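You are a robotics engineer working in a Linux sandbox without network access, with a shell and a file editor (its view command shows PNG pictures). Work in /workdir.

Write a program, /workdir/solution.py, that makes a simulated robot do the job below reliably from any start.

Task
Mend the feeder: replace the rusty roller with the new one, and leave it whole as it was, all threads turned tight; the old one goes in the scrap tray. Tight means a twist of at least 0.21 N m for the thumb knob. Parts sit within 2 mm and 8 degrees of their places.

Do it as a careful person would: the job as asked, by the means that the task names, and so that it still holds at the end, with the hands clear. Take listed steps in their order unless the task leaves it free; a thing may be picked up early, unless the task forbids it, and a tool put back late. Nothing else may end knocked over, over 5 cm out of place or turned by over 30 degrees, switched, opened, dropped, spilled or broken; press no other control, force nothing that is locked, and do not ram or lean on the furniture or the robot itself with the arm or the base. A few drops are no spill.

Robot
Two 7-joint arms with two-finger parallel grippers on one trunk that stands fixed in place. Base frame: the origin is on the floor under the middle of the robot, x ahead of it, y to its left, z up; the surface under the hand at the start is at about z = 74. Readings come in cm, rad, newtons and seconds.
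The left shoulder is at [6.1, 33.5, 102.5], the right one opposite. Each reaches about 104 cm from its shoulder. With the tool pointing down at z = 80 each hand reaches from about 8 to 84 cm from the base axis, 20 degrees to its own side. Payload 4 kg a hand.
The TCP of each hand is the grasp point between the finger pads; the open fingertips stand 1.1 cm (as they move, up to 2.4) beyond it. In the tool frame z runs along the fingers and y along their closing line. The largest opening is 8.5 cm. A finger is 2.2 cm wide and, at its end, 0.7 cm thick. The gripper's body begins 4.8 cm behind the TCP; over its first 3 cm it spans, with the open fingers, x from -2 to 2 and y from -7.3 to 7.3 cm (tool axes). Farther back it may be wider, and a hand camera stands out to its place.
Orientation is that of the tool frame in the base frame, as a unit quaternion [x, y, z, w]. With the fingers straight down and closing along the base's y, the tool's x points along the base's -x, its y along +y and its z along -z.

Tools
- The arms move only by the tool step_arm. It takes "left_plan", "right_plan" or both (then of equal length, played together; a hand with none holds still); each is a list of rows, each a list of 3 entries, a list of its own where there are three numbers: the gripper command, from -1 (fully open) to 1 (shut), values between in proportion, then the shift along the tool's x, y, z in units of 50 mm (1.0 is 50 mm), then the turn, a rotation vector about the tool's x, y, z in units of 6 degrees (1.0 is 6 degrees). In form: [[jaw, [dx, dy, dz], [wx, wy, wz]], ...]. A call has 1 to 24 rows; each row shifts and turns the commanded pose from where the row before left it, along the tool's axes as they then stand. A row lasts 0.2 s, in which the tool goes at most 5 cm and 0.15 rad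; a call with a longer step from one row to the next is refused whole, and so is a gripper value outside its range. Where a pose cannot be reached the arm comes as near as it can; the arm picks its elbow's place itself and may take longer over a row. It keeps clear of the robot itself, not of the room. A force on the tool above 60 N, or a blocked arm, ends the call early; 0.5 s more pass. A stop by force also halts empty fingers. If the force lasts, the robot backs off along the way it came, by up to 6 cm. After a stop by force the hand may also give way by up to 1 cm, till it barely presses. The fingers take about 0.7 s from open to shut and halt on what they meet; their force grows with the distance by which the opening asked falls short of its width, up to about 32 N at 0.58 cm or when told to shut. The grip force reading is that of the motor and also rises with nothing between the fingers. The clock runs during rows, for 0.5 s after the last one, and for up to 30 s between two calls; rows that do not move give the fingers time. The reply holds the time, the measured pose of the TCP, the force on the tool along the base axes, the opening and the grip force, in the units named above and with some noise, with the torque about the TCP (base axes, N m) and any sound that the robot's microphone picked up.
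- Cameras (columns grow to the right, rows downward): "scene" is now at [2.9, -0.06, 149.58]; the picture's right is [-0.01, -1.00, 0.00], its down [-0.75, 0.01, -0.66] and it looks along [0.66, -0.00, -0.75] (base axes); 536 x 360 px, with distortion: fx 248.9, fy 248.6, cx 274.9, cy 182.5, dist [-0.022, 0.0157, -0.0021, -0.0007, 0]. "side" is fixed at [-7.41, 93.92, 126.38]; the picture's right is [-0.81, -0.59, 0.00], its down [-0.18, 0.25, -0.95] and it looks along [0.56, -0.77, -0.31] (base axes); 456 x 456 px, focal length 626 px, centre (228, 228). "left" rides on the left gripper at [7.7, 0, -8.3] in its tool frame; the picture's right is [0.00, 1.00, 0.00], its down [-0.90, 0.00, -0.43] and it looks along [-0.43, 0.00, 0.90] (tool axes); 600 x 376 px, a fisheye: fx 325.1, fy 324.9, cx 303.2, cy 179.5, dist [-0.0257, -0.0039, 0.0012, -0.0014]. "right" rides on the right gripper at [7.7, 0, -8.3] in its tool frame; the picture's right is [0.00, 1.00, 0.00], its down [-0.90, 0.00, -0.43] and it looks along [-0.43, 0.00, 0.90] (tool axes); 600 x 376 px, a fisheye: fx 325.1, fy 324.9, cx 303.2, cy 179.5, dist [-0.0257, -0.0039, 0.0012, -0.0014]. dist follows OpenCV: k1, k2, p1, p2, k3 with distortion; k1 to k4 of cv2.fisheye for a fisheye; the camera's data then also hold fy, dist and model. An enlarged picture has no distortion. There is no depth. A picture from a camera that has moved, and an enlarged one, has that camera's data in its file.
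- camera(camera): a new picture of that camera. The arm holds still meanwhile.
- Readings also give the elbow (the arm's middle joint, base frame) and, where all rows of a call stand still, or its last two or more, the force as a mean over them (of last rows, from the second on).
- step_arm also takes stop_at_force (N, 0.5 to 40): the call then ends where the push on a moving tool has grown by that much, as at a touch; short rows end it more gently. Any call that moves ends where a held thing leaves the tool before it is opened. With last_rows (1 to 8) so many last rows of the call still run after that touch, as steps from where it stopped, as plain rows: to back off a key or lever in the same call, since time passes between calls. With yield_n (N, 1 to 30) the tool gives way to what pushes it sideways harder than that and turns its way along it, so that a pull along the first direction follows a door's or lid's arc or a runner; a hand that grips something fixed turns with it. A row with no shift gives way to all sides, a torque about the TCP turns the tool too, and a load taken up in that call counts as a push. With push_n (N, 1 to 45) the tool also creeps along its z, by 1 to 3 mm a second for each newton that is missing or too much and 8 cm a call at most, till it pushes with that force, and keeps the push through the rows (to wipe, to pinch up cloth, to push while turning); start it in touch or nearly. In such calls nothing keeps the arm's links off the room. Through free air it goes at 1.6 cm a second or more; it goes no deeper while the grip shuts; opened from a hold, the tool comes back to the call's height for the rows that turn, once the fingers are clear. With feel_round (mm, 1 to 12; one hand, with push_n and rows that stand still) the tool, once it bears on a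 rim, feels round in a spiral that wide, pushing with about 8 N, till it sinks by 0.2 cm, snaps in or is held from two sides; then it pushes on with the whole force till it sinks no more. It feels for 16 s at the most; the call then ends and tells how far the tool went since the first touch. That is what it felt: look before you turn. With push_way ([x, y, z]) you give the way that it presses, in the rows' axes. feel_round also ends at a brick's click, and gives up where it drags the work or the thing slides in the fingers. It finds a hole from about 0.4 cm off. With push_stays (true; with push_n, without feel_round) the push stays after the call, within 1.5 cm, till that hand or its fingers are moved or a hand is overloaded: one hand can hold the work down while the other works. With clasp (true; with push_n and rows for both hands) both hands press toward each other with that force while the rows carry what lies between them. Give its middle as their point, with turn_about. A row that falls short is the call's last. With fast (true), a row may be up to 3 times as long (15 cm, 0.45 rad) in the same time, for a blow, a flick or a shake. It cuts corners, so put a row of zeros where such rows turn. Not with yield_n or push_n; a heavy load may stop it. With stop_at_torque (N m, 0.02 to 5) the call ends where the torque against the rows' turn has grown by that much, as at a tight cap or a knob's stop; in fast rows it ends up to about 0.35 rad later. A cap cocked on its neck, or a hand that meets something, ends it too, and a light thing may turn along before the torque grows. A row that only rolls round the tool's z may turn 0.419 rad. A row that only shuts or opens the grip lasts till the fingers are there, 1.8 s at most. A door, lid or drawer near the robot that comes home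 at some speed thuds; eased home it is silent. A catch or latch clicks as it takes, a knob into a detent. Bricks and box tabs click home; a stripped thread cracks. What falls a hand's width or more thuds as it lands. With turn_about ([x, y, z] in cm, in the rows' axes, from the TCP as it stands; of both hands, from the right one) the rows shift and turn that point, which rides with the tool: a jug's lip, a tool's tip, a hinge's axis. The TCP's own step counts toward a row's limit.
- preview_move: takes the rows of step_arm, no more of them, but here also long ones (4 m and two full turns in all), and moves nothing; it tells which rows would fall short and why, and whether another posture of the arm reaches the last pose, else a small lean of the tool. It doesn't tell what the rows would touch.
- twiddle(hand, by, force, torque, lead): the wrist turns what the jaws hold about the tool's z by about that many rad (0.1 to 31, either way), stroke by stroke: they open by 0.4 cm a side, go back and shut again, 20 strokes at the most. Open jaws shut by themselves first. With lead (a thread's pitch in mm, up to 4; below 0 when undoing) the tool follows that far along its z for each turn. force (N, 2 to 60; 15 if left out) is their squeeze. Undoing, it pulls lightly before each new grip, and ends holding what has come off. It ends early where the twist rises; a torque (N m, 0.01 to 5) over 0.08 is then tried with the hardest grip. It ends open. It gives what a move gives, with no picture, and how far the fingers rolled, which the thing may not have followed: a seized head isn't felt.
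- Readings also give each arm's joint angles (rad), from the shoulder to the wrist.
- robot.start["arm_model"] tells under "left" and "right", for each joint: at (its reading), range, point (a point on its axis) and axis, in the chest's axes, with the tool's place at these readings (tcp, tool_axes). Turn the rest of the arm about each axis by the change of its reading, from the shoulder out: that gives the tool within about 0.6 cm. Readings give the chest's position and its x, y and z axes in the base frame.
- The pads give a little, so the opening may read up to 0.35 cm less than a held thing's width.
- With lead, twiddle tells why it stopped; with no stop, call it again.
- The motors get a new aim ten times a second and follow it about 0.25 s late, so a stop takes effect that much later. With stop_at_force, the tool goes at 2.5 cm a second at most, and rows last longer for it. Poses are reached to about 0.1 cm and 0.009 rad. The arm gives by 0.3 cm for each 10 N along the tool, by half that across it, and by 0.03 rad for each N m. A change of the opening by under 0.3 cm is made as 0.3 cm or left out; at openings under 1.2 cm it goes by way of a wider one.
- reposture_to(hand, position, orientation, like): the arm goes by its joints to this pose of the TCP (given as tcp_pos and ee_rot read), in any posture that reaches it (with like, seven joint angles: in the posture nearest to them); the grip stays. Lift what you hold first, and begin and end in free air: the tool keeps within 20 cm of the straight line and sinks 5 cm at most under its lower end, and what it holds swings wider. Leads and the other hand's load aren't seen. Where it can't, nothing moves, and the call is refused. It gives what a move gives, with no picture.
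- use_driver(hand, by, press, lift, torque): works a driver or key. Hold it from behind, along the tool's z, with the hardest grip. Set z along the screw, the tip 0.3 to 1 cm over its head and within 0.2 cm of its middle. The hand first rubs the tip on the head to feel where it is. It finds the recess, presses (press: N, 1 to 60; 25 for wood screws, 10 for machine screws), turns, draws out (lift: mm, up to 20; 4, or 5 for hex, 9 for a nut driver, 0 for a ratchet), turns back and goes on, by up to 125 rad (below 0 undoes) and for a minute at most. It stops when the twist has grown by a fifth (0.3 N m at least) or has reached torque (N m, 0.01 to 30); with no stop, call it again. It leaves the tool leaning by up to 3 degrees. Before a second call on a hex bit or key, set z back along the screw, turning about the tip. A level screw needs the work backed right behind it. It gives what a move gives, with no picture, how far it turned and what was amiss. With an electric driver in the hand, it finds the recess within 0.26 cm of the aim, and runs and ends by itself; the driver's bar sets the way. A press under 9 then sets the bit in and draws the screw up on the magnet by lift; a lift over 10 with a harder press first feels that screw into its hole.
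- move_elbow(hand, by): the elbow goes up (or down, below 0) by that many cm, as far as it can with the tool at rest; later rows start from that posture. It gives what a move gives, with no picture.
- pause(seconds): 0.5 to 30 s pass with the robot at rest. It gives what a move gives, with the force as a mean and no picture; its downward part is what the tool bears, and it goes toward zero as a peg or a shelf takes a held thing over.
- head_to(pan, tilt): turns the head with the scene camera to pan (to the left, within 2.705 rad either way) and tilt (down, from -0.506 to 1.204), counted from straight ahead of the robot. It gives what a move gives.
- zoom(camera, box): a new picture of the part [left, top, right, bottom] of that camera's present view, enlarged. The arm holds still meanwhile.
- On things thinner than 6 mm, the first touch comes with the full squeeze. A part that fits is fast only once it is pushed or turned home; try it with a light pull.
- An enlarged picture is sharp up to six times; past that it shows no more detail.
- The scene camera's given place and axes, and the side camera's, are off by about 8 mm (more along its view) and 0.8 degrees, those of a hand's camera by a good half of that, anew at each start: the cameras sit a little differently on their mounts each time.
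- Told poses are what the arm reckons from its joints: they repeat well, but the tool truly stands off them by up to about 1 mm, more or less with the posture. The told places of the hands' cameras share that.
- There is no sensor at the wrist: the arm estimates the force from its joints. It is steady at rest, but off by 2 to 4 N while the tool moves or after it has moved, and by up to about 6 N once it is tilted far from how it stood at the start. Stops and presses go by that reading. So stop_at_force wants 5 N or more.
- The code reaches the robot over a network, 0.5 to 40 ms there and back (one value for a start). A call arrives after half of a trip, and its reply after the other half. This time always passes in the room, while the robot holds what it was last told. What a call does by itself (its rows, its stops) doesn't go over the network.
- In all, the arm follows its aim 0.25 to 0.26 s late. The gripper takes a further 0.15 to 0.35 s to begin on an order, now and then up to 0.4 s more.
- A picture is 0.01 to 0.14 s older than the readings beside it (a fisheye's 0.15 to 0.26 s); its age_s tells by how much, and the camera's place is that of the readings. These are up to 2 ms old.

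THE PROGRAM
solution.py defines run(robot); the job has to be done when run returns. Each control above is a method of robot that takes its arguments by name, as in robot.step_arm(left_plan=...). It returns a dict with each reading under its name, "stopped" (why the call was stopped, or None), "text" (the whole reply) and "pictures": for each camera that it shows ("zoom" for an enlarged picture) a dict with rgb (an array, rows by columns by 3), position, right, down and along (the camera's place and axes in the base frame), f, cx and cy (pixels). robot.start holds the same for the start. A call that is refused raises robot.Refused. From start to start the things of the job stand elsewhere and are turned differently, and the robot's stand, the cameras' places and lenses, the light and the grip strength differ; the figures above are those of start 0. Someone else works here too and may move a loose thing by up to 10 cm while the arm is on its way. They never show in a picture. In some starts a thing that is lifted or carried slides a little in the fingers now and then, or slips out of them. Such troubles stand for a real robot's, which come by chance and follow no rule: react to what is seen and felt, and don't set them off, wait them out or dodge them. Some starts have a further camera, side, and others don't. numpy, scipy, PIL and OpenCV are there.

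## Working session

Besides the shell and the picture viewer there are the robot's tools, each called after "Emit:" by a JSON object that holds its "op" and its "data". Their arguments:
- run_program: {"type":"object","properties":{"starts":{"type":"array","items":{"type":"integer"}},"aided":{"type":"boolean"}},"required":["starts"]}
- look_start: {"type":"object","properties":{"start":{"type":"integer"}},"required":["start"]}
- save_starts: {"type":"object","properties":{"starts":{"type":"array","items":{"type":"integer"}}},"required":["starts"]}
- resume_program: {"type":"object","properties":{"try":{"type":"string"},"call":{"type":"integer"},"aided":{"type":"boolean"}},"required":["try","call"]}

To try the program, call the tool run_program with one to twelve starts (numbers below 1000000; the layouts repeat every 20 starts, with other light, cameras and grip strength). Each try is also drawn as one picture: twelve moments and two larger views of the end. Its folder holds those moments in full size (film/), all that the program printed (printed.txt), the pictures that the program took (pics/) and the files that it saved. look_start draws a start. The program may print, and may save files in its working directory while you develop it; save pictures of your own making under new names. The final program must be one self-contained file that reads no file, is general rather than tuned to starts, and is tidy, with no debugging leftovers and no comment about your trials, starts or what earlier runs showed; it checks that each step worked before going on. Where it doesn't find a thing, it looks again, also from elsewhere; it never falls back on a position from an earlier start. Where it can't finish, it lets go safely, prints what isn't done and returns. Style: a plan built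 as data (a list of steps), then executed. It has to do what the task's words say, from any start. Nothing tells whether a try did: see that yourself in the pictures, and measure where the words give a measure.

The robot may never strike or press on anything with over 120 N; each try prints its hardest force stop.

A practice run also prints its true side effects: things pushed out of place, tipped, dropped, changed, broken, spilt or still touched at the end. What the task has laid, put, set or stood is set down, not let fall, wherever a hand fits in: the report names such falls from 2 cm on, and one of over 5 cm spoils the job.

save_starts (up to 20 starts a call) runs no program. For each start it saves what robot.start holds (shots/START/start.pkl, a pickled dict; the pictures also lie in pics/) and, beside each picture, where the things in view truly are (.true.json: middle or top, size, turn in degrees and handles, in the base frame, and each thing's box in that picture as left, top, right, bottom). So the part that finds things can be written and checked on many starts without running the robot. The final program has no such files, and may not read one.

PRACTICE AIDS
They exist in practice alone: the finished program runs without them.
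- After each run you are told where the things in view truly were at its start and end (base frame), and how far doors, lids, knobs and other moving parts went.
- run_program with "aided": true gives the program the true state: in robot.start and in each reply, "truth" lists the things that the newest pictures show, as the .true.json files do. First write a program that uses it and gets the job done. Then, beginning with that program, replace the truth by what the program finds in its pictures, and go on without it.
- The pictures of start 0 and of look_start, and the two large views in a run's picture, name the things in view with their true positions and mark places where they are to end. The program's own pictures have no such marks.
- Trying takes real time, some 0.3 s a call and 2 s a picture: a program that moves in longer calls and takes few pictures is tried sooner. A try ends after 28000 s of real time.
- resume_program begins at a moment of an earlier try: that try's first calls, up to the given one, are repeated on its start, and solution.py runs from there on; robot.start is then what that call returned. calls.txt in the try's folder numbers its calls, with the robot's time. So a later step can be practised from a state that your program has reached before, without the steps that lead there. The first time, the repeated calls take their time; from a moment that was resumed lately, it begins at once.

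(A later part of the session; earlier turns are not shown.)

```bash
cd /workdir && ls && wc -l core.py && sed -n 1,420p core.py
```

```text
__pycache__
build.sh
core.py
debug.py
dev
drops.py
exp
lg.sh
lib0.py
mont.py
pics
runs
shots
sm.sh
solution.py
start0
v
1393 core.py
"""Mend the feeder: swap its rusty roller for the new one and close it up again.

Lengths are in cm and angles in rad. A pose is a 4x4 matrix, in the base frame unless said otherwise.
Parts are found by their colour and measured by fitting their edges in the hand cameras' pictures.
The job is the list PLAN at the end of this file; a step that goes wrong looks again and starts over.
"""
import copy
import itertools
from collections import namedtuple

import cv2
import numpy as np
from scipy.optimize import least_squares
from scipy.spatial.transform import Rotation


class Trouble(Exception):
    """A step has not worked and may be tried again."""


# ---------------------------------------------------------------- geometry

X, Y, Z = np.eye(3)
DEGREE = np.pi / 180
DOWN = np.diag([-1.0, 1.0, -1.0])
inverse = np.linalg.inv
norm = np.linalg.norm


def rot(vector):
    return Rotation.from_rotvec(vector).as_matrix()


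def frame(position=(0, 0, 0), axes=np.eye(3)):
    pose = np.eye(4)
    pose[:3, :3], pose[:3, 3] = axes, position
    return pose


def moved(pose, change):
    """The pose shifted by change[:3] and turned by change[3:], in its own axes."""
    return pose @ frame(change[:3], rot(change[3:]))


def spun(pose, angle):
    return pose @ frame(axes=rot(angle * Z))


def raised(pose, height):
    return frame(height * Z) @ pose


def carry(pose, points):
    """Points given in the axes of a pose (or of each of several poses), in the base frame."""
    if pose.ndim == 2:
        return points @ pose[:3, :3].T + pose[:3, 3]
    return points @ pose[:, :3, :3].transpose(0, 2, 1) + pose[:, None, :3, 3]


def difference(pose, goal):
    """The shift and the rotation vector that lead from pose to goal, in the axes of pose."""
    step = inverse(pose) @ goal
    return step[:3, 3], Rotation.from_matrix(step[:3, :3]).as_rotvec()


def flipped(pose):
    return pose @ np.diag([1.0, -1.0, -1.0, 1.0])


def tilt(poses):
    return np.arccos(np.clip(poses[..., 2, 2], -1, 1))


def heading(vector):
    return np.arctan2(vector[..., 1], vector[..., 0])


def wrap(angle):
    return (angle + np.pi) % (2 * np.pi) - np.pi


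def angles(count, span=2 * np.pi):
    return np.arange(count) * span / count


def ramp(value, zero, one):
    return np.clip((value - zero) / (one - zero), 0, 1)


def outward(angle):
    return np.multiply.outer(np.cos(angle), X) + np.multiply.outer(np.sin(angle), Y)


def hand_axes(yaw, lean=np.zeros(3)):
    return rot(lean) @ rot(yaw * Z) @ DOWN


def yaw_and_lean(pose):
    axis = np.cross(-Z, pose[:3, 2])
    lean = axis / max(norm(axis), 1e-9) * np.arctan2(norm(axis), -pose[2, 2])
    return heading((rot(-lean) @ pose[:3, :3] @ DOWN)[:, 0]), lean


def backed(tool, distance):
    """The tool drawn back, as straight up as goes without a shift along the fingers' closing line."""
    way = Z - tool[2, 1] * tool[:3, 1]
    return frame(distance * way / way[2]) @ tool


class Box:
    """An obstacle between two corners, given in the axes of a pose; a round one is the cylinder within them."""

    def __init__(self, pose, low, high, is_round=False):
        self.into, self.low, self.high, self.is_round = inverse(pose), np.array(low), np.array(high), is_round

    def gap(self, points):
        local = carry(self.into, points)
        if self.is_round:
            local[..., 0] = norm(local[..., :2], axis=-1)
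        return np.maximum(self.low - local, local - self.high).max(-1)


# ---------------------------------------------------------------- pictures

WOOD = np.array([0.16, 0.29])
TINTS = {  # how well a pixel fits a colour, from log(R/G), log(G/B) and its brightness against the table's
    'yellow': lambda a, b, light: ramp(b, 0.6, 1.0) * ramp(a, 0.62, 0.48),
    'red': lambda a, b, light: ramp(a - b, 0.3, 0.55),
    'rust': lambda a, b, light: ramp(a, 0.28, 0.42) * ramp(a - b, 0.55, 0.35) * ramp(b - a, 0.35, 0.15),
    'grey': lambda a, b, light: ramp(abs(a) + abs(b), 0.3, 0.16) * ramp(light, 0.25, 0.4),
    'white': lambda a, b, light: ramp(abs(a) + abs(b), 0.3, 0.2) * ramp(light, 1.0, 1.2),
    'wood': lambda a, b, light: ramp(np.hypot(a - WOOD[0], b - WOOD[1]), 0.2, 0.14),
}


def sample(image, uv):
    uv = np.clip(uv, -1e4, 1e4).astype(np.float32)
    return cv2.remap(image, uv[..., 0], uv[..., 1], cv2.INTER_LINEAR, borderMode=cv2.BORDER_REPLICATE)


def plane(xs, ys, z):
    return np.stack(np.broadcast_arrays(xs[:, None], ys[None, :], z), -1)


class View:
    """A picture with its camera. mount corrects the camera's told pose; wood is the table's colour in it."""

    def __init__(self, picture, mount=np.zeros(6), wood=(*WOOD, 100)):
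        u, _, v = np.linalg.svd(np.column_stack([picture[key] for key in ('right', 'down', 'along')]))
        self.told = frame(picture['position'], u @ v)
        self.pose = moved(self.told, mount)
        self.focal = np.array([picture['f'], picture.get('fy', picture['f'])])
        self.middle = np.array([picture['cx'], picture['cy']])
        self.model, self.bend = picture.get('model'), picture.get('dist')
        self.rgb = cv2.GaussianBlur(picture['rgb'].astype(np.float32), (0, 0), 0.9)
        self.size = np.array(self.rgb.shape[1::-1])
        self.colour = np.dstack([-np.diff(np.log(self.rgb + 3)), self.rgb.mean(2)])
        self.wood, self.tints, self.wanted = wood, {}, 1.0

    def changes_since(self, earlier):
        """The view without what looked the same in an earlier picture from the same place."""
        view = copy.copy(self)
        change = abs(np.log((self.rgb + 10) / (earlier.rgb + 10))).max(2)
        view.tints, view.wanted = {}, ramp(change, 0.06, 0.15)
        return view

    def tint(self, name):
        if name not in self.tints:
            a, b = (self.colour[..., :2] - self.wood[:2] + WOOD).transpose(2, 0, 1)
            self.tints[name] = np.float32(TINTS[name](a, b, self.colour[..., 2] / self.wood[2]) * self.wanted)
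        return self.tints[name]

    def pixels(self, points, camera=None):
        camera = self.pose if camera is None else camera
        local = (points - camera[:3, 3]) @ camera[:3, :3]
        xy = local[..., :2] / np.maximum(local[..., 2:], 1e-3)
        radius, k = norm(xy, axis=-1, keepdims=True) + 1e-9, self.bend
        if self.model == 'fisheye':
            angle = np.arctan(radius)
            xy = xy / radius * angle * np.polyval([k[3], k[2], k[1], k[0], 1], angle ** 2)
        elif self.model:
            xy = xy * np.polyval([k[4], k[1], k[0], 1], np.minimum(radius, 1.5) ** 2)
        return xy * self.focal + self.middle

    def shows(self, uv):
        return ((uv > 3) & (uv < self.size - 4)).all(-1)

    def scale(self, point):
        """Pixels per cm at a point."""
        return self.focal[0] / ((point - self.pose[:3, 3]) @ self.pose[:3, 2])

    def map(self, tint, grid):
        uv = self.pixels(grid)
        return sample(self.tint(tint), uv) * self.shows(uv)

    def along_sight(self, points, origin, normal=Z):
        """Where the lines of sight through the points meet a plane."""
        eye = self.pose[:3, 3]
        return eye + (points - eye) * ((origin - eye) @ normal / ((points - eye) @ normal))[..., None]

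    def box_round(self, points):
        uv = self.pixels(points)
        return [int(n) for n in np.r_[np.maximum(uv.min(0), 0), np.minimum(uv.max(0), self.size)]]

    def table_colour(self):
        uv = self.pixels(plane(np.arange(32.0, 62), np.arange(-35.0, 35), TABLE))
        return np.median(sample(self.colour, uv)[self.shows(uv)], axis=0)


# ---------------------------------------------------------------- shapes and their fit to pictures

Edge = namedtuple('Edge', 'point tangent face1 face2 smooth')


def line(start, end, face1, face2, pitch=0.2):
    count = int(norm(end - start) / pitch)
    return [Edge(start + (i + 0.5) / count * (end - start), (end - start) / norm(end - start), face1, face2, False)
            for i in range(count)]


def ring(middle, radius, *slopes):
    """A round edge between two faces, whose normals rise by these slopes."""
    return [Edge(middle + radius * r, np.cross(Z, r), *(r * np.cos(s) + Z * np.sin(s) for s in slopes), False)
            for r in map(outward, angles(max(20, int(radius * 32))))]


def hole(middle, radius):
    slope = np.sign(middle[2]) * np.pi / 2
    return ring(middle, radius, slope, slope)


def wall(heights, radius):
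    return [Edge(z * Z + radius * outward(a), Z, outward(a - np.pi / 48), outward(a + np.pi / 48), True)
            for a in angles(48) for z in heights]


def disc(low, high, radius, chamfer):
    edges = wall(np.linspace(low, high, 6)[1:-1], radius)
    for z, side in ((low, -1), (high, 1)):
        edges += ring(z * Z, radius - chamfer, side * np.pi / 2, side * np.pi / 4)
        edges += ring((z - side * chamfer) * Z, radius, side * np.pi / 4, 0)
    return edges


def block(half, corner=0.0):
    edges = []
    for along, u, v in ((X, Y, Z), (Y, Z, X), (Z, X, Y))[:2 if corner else 3]:
        for face1, face2 in ((u, v), (u, -v), (-u, v), (-u, -v)):
            middle, reach = (face1 + face2) * half, along * half - along * corner
            edges += line(middle - reach, middle + reach, face1, face2)
    return edges


def square_hole(z, half):
    face = np.sign(z) * Z
    return [edge for u, v in ((X, Y), (Y, X), (-X, Y), (-Y, X))
            for edge in line(z * Z + half * (u - 0.9 * v), z * Z + half * (u + 0.9 * v), face, face, 0.08)]


class Match:
    """Edge points of a shape, and where a picture shows an edge next to each."""

    def __init__(self, view, points, found, normals, weights):
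        self.view, self.points, self.found, self.normals, self.weights = view, points, found, normals, weights

    def misses(self, pose, camera=None):
        return ((self.view.pixels(carry(pose, self.points), camera) - self.found) * self.normals).sum(1)


class Shape:
    """Edges and a colour. What lies under a brim (height, radius) only shows where it stands out beyond it."""

    def __init__(self, tint, edges, brim=None):
        self.tint, self.brim = tint, brim
        self.points, self.tangents, self.face1, self.face2, self.smooth = map(np.array, zip(*edges))

    def project(self, view, pose):
        """The edge points that face the camera: their places, pixels, normals, and which are on the outline."""
        sight = carry(inverse(pose), view.pose[:3, 3]) - self.points
        sight /= norm(sight, axis=1, keepdims=True)
        facing1, facing2 = (sight * self.face1).sum(1), (sight * self.face2).sum(1)
        outline = facing1 * facing2 < 0
        seen = outline | ((np.minimum(facing1, facing2) > 0.12) & ~self.smooth)
        if self.brim:
            under = self.brim[0] - self.points[:, 2:]
            covered = norm((self.points + sight * under / sight[:, 2:])[:, :2], axis=1) < self.brim[1]
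            seen &= ~((under[:, 0] > 0.05) & covered & (self.face1 != self.face2).any(1))
        uv, along, out = (view.pixels(carry(pose, (self.points + 0.01 * way)[seen]))
                          for way in (0, self.tangents, self.face1 + self.face2))
        normals = (along - uv)[:, ::-1] * [1, -1]
        normals /= norm(normals, axis=1, keepdims=True) + 1e-12
        normals[((out - uv) * normals).sum(1) < 0] *= -1
        return self.points[seen], uv, normals, outline[seen]

    def match(self, view, pose, reach):
        """Look up to reach cm to both sides of each edge; from afar only the coloured outline counts."""
        points, uv, normals, outline = self.project(view, pose)
        rough = reach > 0.25
        used = view.shows(uv) & (outline | (not rough))
        if used.sum() < 12:
            return None
        points, uv, normals, outline = points[used], uv[used], normals[used], outline[used]
        scale = view.scale(pose[:3, 3])
        reach = max(reach * scale, 2.0)
        pitch = max(0.5, reach / 16)
        gap = max(1, round(1.2 / pitch))
        count = round(reach / pitch) + gap + 1
        offsets = np.arange(-count, count + 1) * pitch
        grid = uv[:, None] + offsets[None, :, None] * normals[:, None]
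        aside = 0.04 * scale * (normals[:, ::-1] * [1, -1])[:, None]
        rgb = sum(sample(view.rgb, grid + k * aside) for k in (-1, 0, 1)) / 3
        tint = sample(view.tint(self.tint), grid)
        step = norm(rgb[:, 2 * gap:] - rgb[:, :-2 * gap], axis=2) / (rgb.mean((1, 2))[:, None] + 10)
        fall = np.maximum(tint[:, :-2 * gap] - tint[:, 2 * gap:], 0) * outline[:, None]
        offsets = offsets[gap:-gap]
        merit = (np.sqrt(step) * (0.15 if rough else 1) + fall) * np.exp(-0.5 * (offsets / reach) ** 2)
        peak = (step[:, 1:-1] >= step[:, :-2]) & (step[:, 1:-1] >= step[:, 2:])
        merit = merit[:, 1:-1] * (peak | rough)
        i, k = np.arange(len(points)), merit.argmax(1) + 1
        before, top, after = step[i, k - 1], step[i, k], step[i, k + 1]
        fraction = np.clip(0.5 * (after - before) / np.maximum(2 * top - before - after, 1e-6), -0.5, 0.5)
        found = uv + (offsets[k] + fraction * pitch)[:, None] * normals
        weights = ramp(top, 0.03, 0.15)
        if rough:
            weights = ramp(fall[i, k], 0.1, 0.5) + 0.1 * weights
        return Match(view, points, found, normals / scale, weights * (merit.max(1) > 0))

    def refine(self, view, start, slack, basis, reaches):
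        """The pose near start that fits best, and the share of the edges that the picture bears out.

        slack holds the shifts and turns to be expected, along the axes in basis.
        """
        def pose_at(change):
            return frame(start[:3, 3] + basis @ change[:3], rot(basis @ change[3:]) @ start[:3, :3])

        change, stiffness = np.zeros(6), np.array(slack) ** -2.0
        for reach in reaches:
            match = self.match(view, pose_at(change), reach)
            if match is None:
                return start, 0.0
            misses = match.misses(pose_at(change))
            slopes = np.column_stack([match.misses(pose_at(change + 1e-4 * u)) - misses for u in np.eye(6)]) / 1e-4
            step = np.zeros(6)
            for width in np.array([1.0, 0.6, 0.4, 0.3]) * reach:
                weighted = slopes.T * match.weights / (1 + ((misses + slopes @ step) / width) ** 2) ** 2 / reach ** 2
                step = -np.linalg.solve(weighted @ slopes + np.diag(stiffness), weighted @ misses + stiffness * change)
            change = change + step
        pose = pose_at(change)
        return pose, float(np.mean(match.weights * np.exp(-0.5 * (match.misses(pose) / 0.025) ** 2)))

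    def slide(self, view, guesses, reach):
        """Each guess moved level by up to reach cm to where colour and edges agree best; the best come first."""
        scale = view.scale(guesses[0][:3, 3])
        shrink = min(1.0, 14 / scale)
        rgb, tint = (cv2.resize(image, None, fx=shrink, fy=shrink, interpolation=cv2.INTER_AREA)
                     for image in (view.rgb, view.tint(self.tint)))
        gx, gy = (cv2.Sobel(np.log(rgb + 10), cv2.CV_32F, *order) / 8 for order in ((1, 0), (0, 1)))
        ways = np.dstack([(gx * gx - gy * gy).sum(2), 2 * (gx * gy).sum(2)])
        ways = cv2.GaussianBlur(ways / ((gx * gx + gy * gy).sum(2, keepdims=True) + 0.003), (0, 0), 0.8)
        layers = np.dstack([2 * tint - 1, ways]).astype(np.float32)
        margin = int(reach * scale * shrink) + 1
        outlines = [((uv + 0.5) * shrink - 0.5, normals)
                    for _, uv, normals, _ in (self.project(view, guess) for guess in guesses)]
        area = np.mean([cv2.contourArea(cv2.convexHull(uv.astype(np.float32))) for uv, _ in outlines])
        ranked = []
        for guess, (uv, normals) in zip(guesses, outlines):
            corner = np.floor(uv.min(0))
            at = np.round(uv - corner).astype(np.int32)
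            size = at.max(0) + 1
            cover = cv2.fillConvexPoly(np.zeros(size[::-1], np.float32), cv2.convexHull(at), 0.5 / area)
            stencil = np.dstack([cover, 0 * cover, 0 * cover])
            twice = 2 * heading(normals)
            np.add.at(stencil, (at[:, 1], at[:, 0]), np.c_[0 * twice, np.cos(twice), np.sin(twice)] / len(at))
            window = cv2.warpAffine(layers, np.c_[np.eye(2), margin - corner], tuple(size + 2 * margin))
            _, score, _, best = cv2.minMaxLoc(cv2.matchTemplate(window, stencil, cv2.TM_CCORR))
            place = guess[:3, 3] + view.pose[:3, :2] @ (np.array(best) - margin) / (shrink * scale)
            ranked.append((score, frame(view.along_sight(place, guess[:3, 3]), guess[:3, :3])))
        return [pose for _, pose in sorted(ranked, key=lambda entry: -entry[0])]

    def fits(self, view, guesses, reach, slack, basis=np.eye(3), tries=3):
        """Poses, each with its quality, that can be had from the best few of these guesses."""
        return [self.refine(view, start, slack, basis, reaches)
                for start in self.slide(view, guesses, reach)[:tries]
                for reaches in ((0.5, 0.3, 0.15, 0.08, 0.05, 0.04), (0.15, 0.08, 0.05, 0.04))]

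    def measure(self, *arguments, **options):
        return max(self.fits(*arguments, **options), key=lambda fit: fit[1])

    def likeness(self, view, pose, quality):
        """The quality of a fit, lessened where the colour is missing inside the outline or goes on outside it."""
        _, uv, normals, outline = self.project(view, pose)
        aside = 0.25 * view.scale(pose[:3, 3]) * normals
        inner, outer = (sample(view.tint(self.tint), (uv + side * aside)[None, outline]).mean() for side in (-1, 1))
        return quality * view.shows(uv).mean() * ramp(inner, 0.1, 0.5) - 0.2 * outer


def calibrate(shape, views, poses, target, height_slack):
    """A hand camera's mount and the pose of a level shape, from its fits in views from several sides."""
    matches = [shape.match(view, pose, 0.05) for view, pose in zip(views, poses)]
    weights = [match.weights * (abs(match.misses(pose)) < 0.025) for match, pose in zip(matches, poses)]

    def placed(x):
        return frame(target[:3, 3] + x[6:9], rot(x[9] * Z) @ target[:3, :3])

    def errors(x):
        terms = [x[:3] / 0.5, x[3:6] / 0.008, x[6:10] / [5, 5, height_slack, 1]]
        for match, weight, play in zip(matches, weights, x[10:].reshape(-1, 6)):
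            misses = match.misses(moved(placed(x), play), moved(match.view.told, x[:6]))
            terms += [misses * weight / 0.04, play[:3] / 0.03, play[3:] / 0.002]
        return np.concatenate(terms)

    x = least_squares(errors, np.zeros(10 + 6 * len(views)), x_scale='jac').x
    if abs(x[10:].reshape(-1, 6)[:, :3]).max() > 0.15:
        raise Trouble('the views of the bar disagree')
    return x[:6], placed(x)


# ---------------------------------------------------------------- the things of the job

TABLE = 74.0          # roughly; the height is felt at the knob
```

```bash
cd /workdir && sed -n 420,900p core.py
```

```text
TABLE = 74.0          # roughly; the height is felt at the knob
BAR_HEIGHT = 7.3      # of the mounted bar's middle over the table
TIGHT = 0.21          # N m
PITCH = 1.0           # mm, of the stud's thread
THREAD = 0.6          # how far the knob runs down it
TRAY_FLOOR = 0.4
LEAFLET_LEAN = 0.4
WORK_AREA = np.arange(22, 92, 0.25), np.arange(-52, 52, 0.25)
GOOD_FIT = 0.5

LEVEL = (0.5, 0.5, 0.1, 0.005, 0.005, 0.15)
NEARLY_LEVEL = (0.5, 0.5, 0.5, 0.04, 0.04, 0.15)
CLOSE = (0.1, 0.1, 0.1, 0.02, 0.02, 0.02)
TUMBLED = (1, 1, 2, 0.3, 0.3, 0.3)

BAR_EDGES = block(np.array([6, 1.2, 0.4])) + [
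    edge for z in (-0.4, 0.4) for x, radius in ((-4.8, 0.335), (0, 0.435), (4.8, 0.335))
    for edge in hole(x * X + z * Z, radius)]
BAR = Shape('yellow', BAR_EDGES)
BAR_BESIDE_KNOB = Shape('yellow', [edge for edge in BAR_EDGES if edge.point[0] < 2.5])
ROLLER_EDGES = disc(-0.7, 0.7, 2.0, 0.08) + square_hole(0.7, 0.635) + square_hole(-0.7, 0.635)
RUSTY_ROLLER, NEW_ROLLER = Shape('rust', ROLLER_EDGES), Shape('grey', ROLLER_EDGES)
KNOB = Shape('red', disc(-0.3, 0.8, 1.49, 0.09) + hole(0.8 * Z, 0.325) + hole(-0.8 * Z, 0.325)
             + wall((-0.45, -0.6, -0.75), 0.76) + ring(-0.8 * Z, 0.76, -np.pi / 2, 0), brim=(-0.3, 1.49))
TRAY = Shape('red', block(np.array([6, 4.5, 1.4]), corner=1.2))

FEEDER = (  # x, y, turn, half length, half width (None: round), top; in the mounted bar's axes, x toward the knob
    (0, 3.3, 0, 7.05, 6.2, -2.7),         # deck
    (-11.9, 6.2, 0, 4.9, 2.2, -2.7),      # motor
    (0, 3.35, 0, 8.4, 6.45, -6.8),        # foot
    (6.3, 2.05, 0, 0.65, 0.65, -0.5),     # wire guides
    (-6.3, 2.05, 0, 0.65, 0.65, -0.5),
    (5.75, 2.05, 0, 1.8, 0.3, -0.95),
    (-5.75, 2.05, 0, 1.8, 0.3, -0.95),
    (4.8, 0, 0, 0.55, None, -0.4),        # post with the stud
    (4.8, 0, 0, 0.3, None, 1.7),
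    (-4.8, 0, 0, 0.55, None, -0.4),       # post with the pin
    (-4.8, 0, 0, 0.3, None, 0.9),
    (0, 0, 0, 1.2, None, -1.9),           # shaft
    (0, 0, 0, 0.8, None, -0.5),
    (0, 0, 0, 0.4, None, 0.2),
    (-0.25, 6.95, 0, 1.65, None, -0.3),   # idler and its lever
    (0, 7.0, 0.41, 6.3, 0.5, -1.9),
    (-5.45, 4.7, 0, 0.8, None, -1.7),
)


class Part:
    """A loose thing. It is gripped square to its x axis or, if it is round, across any diameter.

    turns: in how many ways it can be turned about z and look the same (0: any)
    seat: its place in the axes of the mounted bar; entry: how far it is lifted till it is off that seat
    """

    def __init__(self, name, shape, half, turns, seat=None, entry=None):
        self.name, self.shape, self.half, self.turns = name, shape, np.array(half), turns
        self.seat, self.entry = seat, entry
        self.round, self.two_faced, self.width = half[0] == half[1], not shape.brim, 2 * half[1]
        self.pose = None      # where it was last
        self.lost = True      # whether it has to be looked for
        self.scene = None     # the scene when it was first looked for
        self.home = None      # where it belongs on the feeder
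        self.hand = None      # the hand that holds it
        self.grip = None      # its pose in that hand's axes
        self.misses = 0       # how often the fingers have failed to get it

    def alike(self, pose):
        return [spun(pose, angle) for angle in angles(self.turns or 12)]

    def headings(self):
        """Turns about z that cover all its looks, closely enough to start a fit from."""
        return angles(6 if self.round else 36, 2 * np.pi / self.turns) if self.turns else [0.0]

    def tumbles(self):
        """Axes that cover all the ways in which it may have fallen, as closely."""
        tilts = np.arange(0, np.pi / 2 if self.two_faced else np.pi, 0.31)
        ways = [rot(angle * outward(way)) @ rot(yaw * Z) for angle in tilts
                for way in angles(1 + int(18 * np.sin(angle))) for yaw in self.headings()[::2]]
        return [axes for axes in ways if self.round or abs(axes[2, 0]) < 0.7]

    def outline(self):
        return self.shape.points[::max(1, len(self.shape.points) // 40)]

    def underside(self, poses):
        return carry(poses, self.shape.points)[..., 2].min(-1)

    def grips(self):
        """Its possible poses in the tool's axes, and what each costs.

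        The best has the fingers square on its middle, with their tips just short of its underside.
        """
        tools = []
        for roll in angles(2 if self.round else 12):
            face, depth = frame(axes=rot(roll * X)), abs(rot(roll * X)[2]) @ self.half
            shifts = [(x, 0, z) for x in ((0,) if self.round else (0, -2.4, 2.4, -4.2, 4.2))
                      for z in (0, 0.2, 0.45, 1.0) if z < depth]
            odd = 3 * abs(np.sin(2 * roll)) + 2 * abs(np.sin(roll))
            for lean in np.arange(-6, 7) * 0.13:
                height = 0.17 + (1.1 - 0.8 * abs(lean)) * abs(np.sin(lean)) - depth
                tool = frame(height * Z, rot(lean * Y) @ DOWN) @ frame((0.8 * lean, 0, -FINGERTIP))
                tools += [(face @ frame(shift) @ tool, odd + 0.6 * abs(shift[0]) + 5 * shift[2]) for shift in shifts]
            if self.round:
                tools += [(face @ frame(axes=rot(lean * Y) @ DOWN) @ frame((0.7 - FINGERTIP) * Z), 1.5)
                          for lean in (-1.56, -1.3, -1.04, 1.04, 1.3, 1.56)]
        grips = [(spun(inverse(tool), yaw), cost) for tool, cost in tools for yaw in angles(24 if self.round else 2)]
        return map(np.array, zip(*grips))

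    def opening(self, grips):
        """How far the fingers open to pass it."""
        return 2 * PLAY + (self.width if self.round else 2 * abs(grips[..., 1, 1:3]) @ self.half[1:])

    def face_up(self, grip):
        """If its two faces are alike, the one toward the hand counts as the upper."""
        return flipped(grip) if self.two_faced and grip[2, 2] > 0 else grip

    def held_square(self):
        return abs(self.grip[1, 2]) < 0.15

    def resembles(self, pose, other, within):
        """Whether two poses are the same, as far as its shape can tell."""
        shift, turn = min((difference(alike, other) for alike in self.alike(pose)), key=lambda d: norm(d[1]))
        return norm(shift) < within and norm(turn[:3 if self.turns else 2]) < 6 * DEGREE

    def is_at(self, place, within=0.15):
        return not (self.lost or self.hand) and self.resembles(place, self.pose, within)


def find_spots(view, part, height, allowed):
    """Poses at that height where the part's colour fills its footprint and not its surroundings, with scores."""
    grid = plane(*WORK_AREA, height)
    tint = view.map(part.shape.tint, grid)
    steps = np.arange(-8, 8.1, 0.25)
    yaws = [0.0] if part.round else angles(24, np.pi)
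    scores = []
    for yaw in yaws:
        local = plane(steps, steps, 0.0) @ rot(yaw * Z)
        out = norm(local, axis=-1) - part.half[0] if part.round else (abs(local) - part.half)[..., :2].max(-1)
        inside, border = out < 0, (out > 0.6) & (out < 1.8)
        scores.append(cv2.filter2D(tint, -1, inside / inside.sum() - border / border.sum()))
    score, best_yaw = np.max(scores, 0) * allowed(grid), np.argmax(scores, 0)
    spots = []
    while score.max() > 0.25 and len(spots) < 3:
        at = np.unravel_index(score.argmax(), score.shape)
        spots.append((score[at], frame(grid[at], rot(yaws[best_yaw[at]] * Z))))
        score[norm(grid - grid[at], axis=-1) < part.half[0] + 3] = 0
    return spots


def find_leaflets(view, table):
    """Large white sheets that stand on the table and lean back, as obstacles."""
    grid = plane(np.arange(40, 135, 0.5), np.arange(-55, 75, 0.5), table)
    white = cv2.morphologyEx(np.uint8(view.map('white', grid) > 0.5), cv2.MORPH_OPEN, np.ones((2, 2)))
    sheets = []
    for contour in cv2.findContours(white, cv2.RETR_EXTERNAL, cv2.CHAIN_APPROX_SIMPLE)[0]:
        hull = cv2.approxPolyDP(cv2.convexHull(contour), 1.5, True)[:, 0]
        if cv2.contourArea(hull) < 2400:
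            continue
        corners = grid[hull[:, 1], hull[:, 0]]
        sides, middles = np.roll(corners, -1, 0) - corners, (np.roll(corners, -1, 0) + corners) / 2
        front = np.argmax(abs(sides[:, 1]) * (middles[:, 0] < corners[:, 0].min() + 10))
        along = sides[front] / norm(sides[front]) * -np.sign(sides[front, 1])
        back = rot(-LEAFLET_LEAN * along) @ np.cross(Z, along)
        sheet = frame(middles[front], np.column_stack([along, back, np.cross(along, back)]))
        face = carry(inverse(sheet), view.along_sight(corners, middles[front], back))
        sheets.append(Box(sheet, (face[:, 0].min() - 0.5, -0.5, 0), (face[:, 0].max() + 0.5, 12, 31)))
    return sheets


# ---------------------------------------------------------------- a hand

FINGERTIP = 2.42      # beyond the TCP, when the fingers hold a part
WRIST = 31.0          # behind the TCP
UPPER_ARM, FOREARM = 42.1, 31.4
PLAY = 0.35           # between each finger and a part that it passes
EMPTY = 0.45          # fingers that shut farther hold nothing
STILL = [[0, 0, 0], [0, 0, 0]]


def hand_outline(opening):
    """Points on the fingers, the gripper's body and its camera, in the tool's axes, for one or many openings."""
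    profile = ((FINGERTIP, 0), (FINGERTIP, 0.7), (1.5, 0.7), (0.5, 1.0), (-1.2, 1.6), (-3.0, 3.0), (-4.8, 4.5))
    fingers = [(x, y, z) for z, y in profile for x in (-1.1, -0.55, 0, 0.55, 1.1)]
    finger = np.array(fingers) + np.multiply.outer(opening, Y / 2)[..., None, :]
    finger[..., 1] = finger[..., 1].clip(0, 7.3)
    body = [(x, y, -7.8) for x in (-2, 0, 2) for y in (-7.3, 7.3)]
    body += [5 * outward(angle) + z * Z for angle in angles(8) for z in (-9, -15, -22, -WRIST)]
    body += [(x, y, z) for x in (6, 10) for y in (-2.5, 2.5) for z in (-7, -12)]
    return np.concatenate([finger, finger * (1, -1, 1), body + 0 * finger[..., :1, :]], -2)


class Hand:
    def __init__(self, robot, side):
        self.robot, self.side, self.sign = robot, side, 1 if side == 'left' else -1
        self.reading = robot.start
        self.jaw, self.part, self.parked = -1.0, None, False
        self.lens = View(robot.start['pictures'][side])
        self.camera = inverse(self.pose) @ self.lens.told
        self.mount, self.wood = np.zeros(6), self.lens.table_colour()
        self.shoulder = np.add(robot.start['chest position'], robot.start['arm_model'][side]['point'][1])

    def read(self, key):
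        return self.reading[f'{self.side}_{key}']

    @property
    def pose(self):
        return frame(self.read('tcp_pos'), Rotation.from_quat(self.read('ee_rot')).as_matrix())

    def outline(self):
        points = hand_outline(self.read('grip_width'))
        return np.vstack([points, carry(self.part.grip, self.part.outline())]) if self.part else points

    def arm(self, poses):
        """From the shoulder to the wrist."""
        return poses[..., :3, 3] - WRIST * poses[..., :3, 2] - self.shoulder

    def forearm(self, poses):
        """With the elbow up: the direction of the forearm and the one under it, in the tool's axes."""
        arm = self.arm(poses)
        stretch, out = norm(arm, axis=-1, keepdims=True), outward(heading(arm))
        fold = np.arccos(np.clip((stretch ** 2 + FOREARM ** 2 - UPPER_ARM ** 2) / (2 * stretch * FOREARM), -1, 1))
        slope = np.arcsin(arm[..., 2:] / stretch) - fold
        return [np.einsum('...i,...ij->...j', out * np.cos(angle) + Z * np.sin(angle), poses[..., :3, :3])
                for angle in (slope, slope - np.pi / 2)]

    def roll(self, poses):
        """How far the last joint is wound; it runs from just over 0 to just under a full turn."""
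        return self.sign * heading(-self.forearm(poses)[0]) % (2 * np.pi)

    def strain(self, poses):
        """How awkward each pose is for the arm; infinite where it is out of reach."""
        arm, (ahead, under), roll = self.arm(poses), self.forearm(poses), self.roll(poses)
        excess = np.array([(norm(arm, axis=1) - 66) / 3, (32 - norm(arm[:, :2], axis=1)) / 5,
                           (self.sign * arm[:, 1] - 2) / 3, (0.55 - under[:, 2]) / 0.15, (-0.2 - ahead[:, 2]) / 0.1,
                           (abs(roll - np.pi) - 2.6) / 0.17, (np.pi - tilt(poses)) / 0.5,
                           abs(poses[:, 2, 1]) / 0.3]).clip(0)
        return np.where(excess.max(0) > 2, np.inf, (excess ** 2).sum(0) + 0.05 * (roll - 1.3) ** 2)

    def call(self, control, **arguments):
        self.reading, self.parked = getattr(self.robot, control)(**arguments), False
        if self.part and (self.read('grip_width') < EMPTY or 'left the tool' in (self.reading['stopped'] or '')):
            part = self.part
            self.let_go()
            part.lost = True
            raise Trouble(f'the {part.name} has slipped out of the fingers')
        return self.reading['stopped']

    def play(self, steps, **options):
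        return self.call('step_arm', **{f'{self.side}_plan': [[self.jaw, *step] for step in steps]}, **options)

    def path(self, start, goal, pace):
        """Poses on the straight way to the goal, turning the way round that the wrist allows."""
        (yaw0, lean0), (yaw1, lean1) = yaw_and_lean(start), yaw_and_lean(goal)
        turn = wrap(yaw1 - yaw0)
        if abs(turn) > 0.1 or norm(goal[:3, 3] - start[:3, 3]) > 8:
            wound = np.pi - self.read('joint angles')[6]
            needed = self.sign * (self.roll(goal) - wound) + wrap(heading(self.arm(goal)) - heading(self.arm(start)))
            turn = needed + wrap(turn - needed)
        shift = goal[:3, 3] - start[:3, 3]
        count = int(max(norm(shift) / pace, (abs(turn) + norm(lean1 - lean0)) / 0.14)) + 1
        return [frame(start[:3, 3] + t * shift, hand_axes(yaw0 + t * turn, lean0 + t * (lean1 - lean0)))
                for t in np.arange(1, count + 1) / count]

    def move(self, *goals, pace=3.0, rest=0, **options):
        """Go through the goals at pace cm a row. With options for step_arm, tell whether a touch ended it."""
        poses = [self.pose]
        for goal in goals:
            poses += self.path(poses[-1], goal, pace)
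        steps = [[list(shift / 5), list(turn / (6 * DEGREE))] for shift, turn in map(difference, poses, poses[1:])]
        steps += [STILL] * rest
        for first in range(0, len(steps), 24):
            stopped = self.play(steps[first:first + 24], **options)
            if stopped and options:
                return True
            if stopped or 'out of reach' in self.reading['text']:
                raise Trouble(f'the {self.side} arm did not get there: {stopped or "out of reach"}')
        return False

    def settle(self, goal):
        """Work off what is left of the way to a goal that is close."""
        for share in (0.7, 0.5, 0.4, 0.3):
            shift, turn = difference(self.pose, goal)
            if norm(shift[:2]) < 0.055 and norm(turn) < 0.012:
                break
            self.move(moved(self.pose, share * np.r_[shift, turn]), pace=0.5, rest=1)

    def unwind(self, goal):
        """Go to a goal in free air by the joints, into the posture with the elbow up."""
        like = [-self.sign * heading(self.arm(goal)), 0.3, 0, 1.7, 0, 1.1, np.pi - self.roll(goal)]
        if self.call('reposture_to', hand=self.side, position=list(goal[:3, 3]), like=like,
                     orientation=list(Rotation.from_matrix(goal[:3, :3]).as_quat())):
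            raise Trouble(f'the {self.side} arm was stopped on its way')

    def tuck_elbow(self):
        """Keep the elbow from standing out to the side, where the room may be."""
        if self.sign * (self.read('elbow')[1] - self.shoulder[1]) > 5:
            self.call('move_elbow', hand=self.side, by=15)

    def open(self, width):
        self.jaw = float(np.clip(1 - 2 * width / 8.5, -1, 1))
        if abs(self.read('grip_width') - width) > 0.15:
            self.play([STILL] * 2)

    def loosen(self):
        """Open the fingers a little, if they are shut."""
        if self.jaw == 1:
            self.open(self.read('grip_width') + 2 * PLAY + 0.1)

    def twiddle(self, way, torque):
        """Screw what is between the fingers on (way 1) or off (way -1) for a while, and tell why that ended."""
        stopped = self.call('twiddle', hand=self.side, by=25 * way, lead=PITCH * way, force=20, torque=torque)
        self.jaw = 1 - self.read('grip_width') / 4.25
        return stopped or ''

    def twists(self, count, turn):
        """Roll on clockwise in count steps, and read the twist against that after each."""
        readings = []
        for _ in range(count):
            self.play([[[0, 0, 0], [0, 0, turn / (24 * DEGREE)]]] * 4 + [STILL] * 2)
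            readings.append(self.read('ft_torque')[2])
        return np.array(readings)

    def hold(self, part):
        """Take note that the fingers have the part."""
        self.jaw, self.part, part.hand, part.misses = 1.0, part, self, 0
        part.grip = part.face_up(inverse(self.pose) @ part.pose)
        part.grip[1, 3] = 0

    def let_go(self):
        part = self.part
        part.pose, part.hand, self.part = self.pose @ part.grip, None, None

    def zoom(self, point, span):
        """A view of the span cm round a point. The arm has to be at rest."""
        camera = self.pose @ self.camera
        half = int(np.clip(self.lens.focal[0] * span / norm(point - camera[:3, 3]), 50, self.lens.size[1] / 2))
        middle = np.clip(self.lens.pixels(point, camera), half, self.lens.size - half).astype(int)
        box = [int(n) for n in np.r_[middle - half, middle + half]]
        return View(self.robot.zoom(camera=self.side, box=box)['pictures']['zoom'], self.mount, self.wood)

    def picture(self):
        return View(self.robot.camera(camera=self.side)['pictures'][self.side], self.mount, self.wood)


# ---------------------------------------------------------------- the job

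HOVER = 4.5           # height over a grip or a place from which it is looked at and approached


class Job:
    def __init__(self, robot):
        self.robot = robot
        self.hands = [Hand(robot, 'right'), Hand(robot, 'left')]
        self.knob = Part('knob', KNOB, (1.5, 1.5, 0.8), 0, (4.8, 0, 1.2), 1.4)
        self.bar = Part('bar', BAR, (6, 1.2, 0.4), 2, (0, 0, 0), 2.2)
        self.rusty = Part('rusty roller', RUSTY_ROLLER, (2, 2, 0.7), 4, (0, 0, -1.2), 2.3)
        self.new = Part('new roller', NEW_ROLLER, (2, 2, 0.7), 4, (0, 0, -1.2), 2.3)
        self.tray = Part('scrap tray', TRAY, (6, 4.5, 1.4), 2)
        self.parts = [self.knob, self.bar, self.rusty, self.new]
        self.table, self.feeder, self.leaflets, self.room = TABLE, [], [], None
        self.undone = False
        self.rolls = itertools.cycle((0.6, 2.7, 1.3, 3.6, 5.0))
        self.scene_lens = View(robot.start['pictures']['scene'])
        self.scene_mount, self.scene_wood = np.zeros(6), self.scene_lens.table_colour()

    # ---- keeping clear

    def obstacles(self, but=None):
        """The table, and then all that is known to stand on it."""
        boxes = [Box(frame(), (-500, -500, 0), (500, 500, self.table))] + self.feeder + self.leaflets
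        boxes += [Box(part.pose, -part.half, part.half, part.round) for part in self.parts
                  if part is not but and not part.lost and not part.hand]
        if self.tray.pose is not None:
            half = self.tray.half
            for axis in (X, Y):
                boxes += [Box(self.tray.pose, -half, half - axis * (2 * half - 0.5)),
                          Box(self.tray.pose, -half + axis * (2 * half - 0.5), half)]
        return boxes

    def gaps(self, poses, outline, but=None):
        """The distance from the outline, at each pose, to each obstacle."""
        points = carry(poses, outline)
        return np.array([box.gap(points).min(-1) for box in self.obstacles(but)])

    def effort(self, hand, poses, opening, but=None, hover=HOVER):
        """How awkward and how tight each pose is; infinite where it cannot be taken."""
        effort = np.maximum(hand.strain(poses), hand.strain(raised(poses, hover)))
        possible = np.isfinite(effort)
        gaps = self.gaps(poses[possible], hand_outline(np.broadcast_to(opening, len(poses))[possible]), but)
        clear = (gaps[0] > 0.05) & (gaps[1:] > 0.12 + 0.15 * (but.misses if but else 0)).all(0)
        effort[possible] += np.where(clear, 2 * (ramp(gaps, 1.2, 0) ** 2).sum(0), np.inf)
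        return effort

    def travel(self, hand, goal):
        """Go to the goal, no higher than it takes to pass over what is in the way."""
        for other in self.hands:
            if other is not hand and not other.parked:
                self.park(other)
        self.cross(hand, goal)

    def cross(self, hand, goal):
        hand.tuck_elbow()
        start, outline = hand.pose, hand.outline()
        margin = 1.5 if norm(goal[:2, 3] - start[:2, 3]) > 2 else 0.5
        for height in np.arange(min(start[2, 3], goal[2, 3]), self.table + 24):
            ends = [raised(pose, max(0, height - pose[2, 3])) for pose in (start, goal)]
            gaps = self.gaps(np.array(hand.path(*ends, 1.0)), outline)
            if gaps.min() > margin and gaps[0].min() > 2.5 * margin:
                break
        else:
            ends = start, goal
        hand.move(*ends, goal, rest=3)

    def park(self, hand):
        """Move the hand to its own side, out of the other's way and out of the scene camera's view."""
        goal = frame(hand.shoulder * [1, 1, 0] + (38, 2 * hand.sign, self.table + 23), hand_axes(hand.sign * np.pi / 2))
        if hand.pose[2, 3] < goal[2, 3] + 4 or hand.pose[0, 3] > 56:
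            self.cross(hand, goal)
        if norm(hand.pose[:3, 3] - goal[:3, 3]) > 1 or norm(hand.read('joint angles')[2:5:2]) > 1:
            hand.unwind(goal)
        hand.parked = True

    # ---- looking

    def scene(self):
        for hand in self.hands:
            if not hand.parked:
                self.park(hand)
        box = self.scene_lens.box_round(plane(np.array([25, 135]), np.array([-52, 52]), self.table).reshape(-1, 3))
        return View(self.robot.zoom(camera='scene', box=box)['pictures']['zoom'], self.scene_mount, self.scene_wood)

    def viewpoint(self, hand, point, distance, roll=None):
        """The easiest pose, and its effort, from which the hand's camera sees the point ahead of the fingers."""
        bearing = heading(point - hand.shoulder)
        sight = hand.camera[:3, 3] + distance * (np.cos(0.26) * Z - np.sin(0.26) * X)
        rolls = angles(18) if roll is None else [roll]
        axes = [hand_axes(bearing + hand.sign * roll, lean * outward(bearing - np.pi / 2))
                for roll in rolls for lean in np.arange(-0.39, 0.8, 0.13)]
        poses = np.array([frame(point - a @ sight, a) for a in axes])
        effort = self.effort(hand, poses, 8.5, hover=0) + 0.2 * abs(hand.roll(poses) - hand.roll(hand.pose))
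        return poses[effort.argmin()], effort.min()

    def look(self, point, distance, hands=None, roll=None):
        """Bring the camera of the hand that has it easiest over the point, and return that hand."""
        choices = [(hand, *self.viewpoint(hand, point, distance, roll)) for hand in hands or self.hands]
        hand, pose, effort = min(choices, key=lambda choice: choice[2] + 2 * choice[0].parked)
        if not np.isfinite(effort):
            return None
        self.travel(hand, pose)
        return hand

    def spots(self, view, part):
        """Where a view suggests that the part lies, on the table or on the feeder; the likeliest first."""
        def on_table(grid):
            return np.min([box.gap(grid) for box in self.feeder[:2] + self.leaflets], 0) > 0.3

        def on_feeder(grid):
            return np.minimum(*(box.gap(grid - 3 * Z) for box in self.feeder[:2])) < 1

        spots = find_spots(view, part, self.table + part.half[2], on_table)
        if part is not self.tray and part.pose is not None:
            spots += find_spots(view, part, self.bar.home[2, 3] - 1.8, on_feeder)
        return [pose for _, pose in sorted(spots, key=lambda spot: -spot[0])]

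    def overviews(self, part):
        """Views to search in: the scene camera's, then the hands' from where the part was and from all over."""
        scene = self.scene()
        if part.scene and part.scene.rgb.shape == scene.rgb.shape:
            yield scene.changes_since(part.scene)
        part.scene = part.scene or scene
        yield scene
        places = [np.array([x, y, self.table]) for x in (65, 40) for y in (-30, -5, 20)]
        if part.pose is not None:
            places.insert(0, part.pose[:3, 3])
        for place in places:
            hand = self.look(place, 30)
            if hand:
                yield hand.picture()

    def suggest(self, part, view, place):
        """The few different poses of the part that best explain a close view of a place."""
        shape, fits = part.shape, []
```

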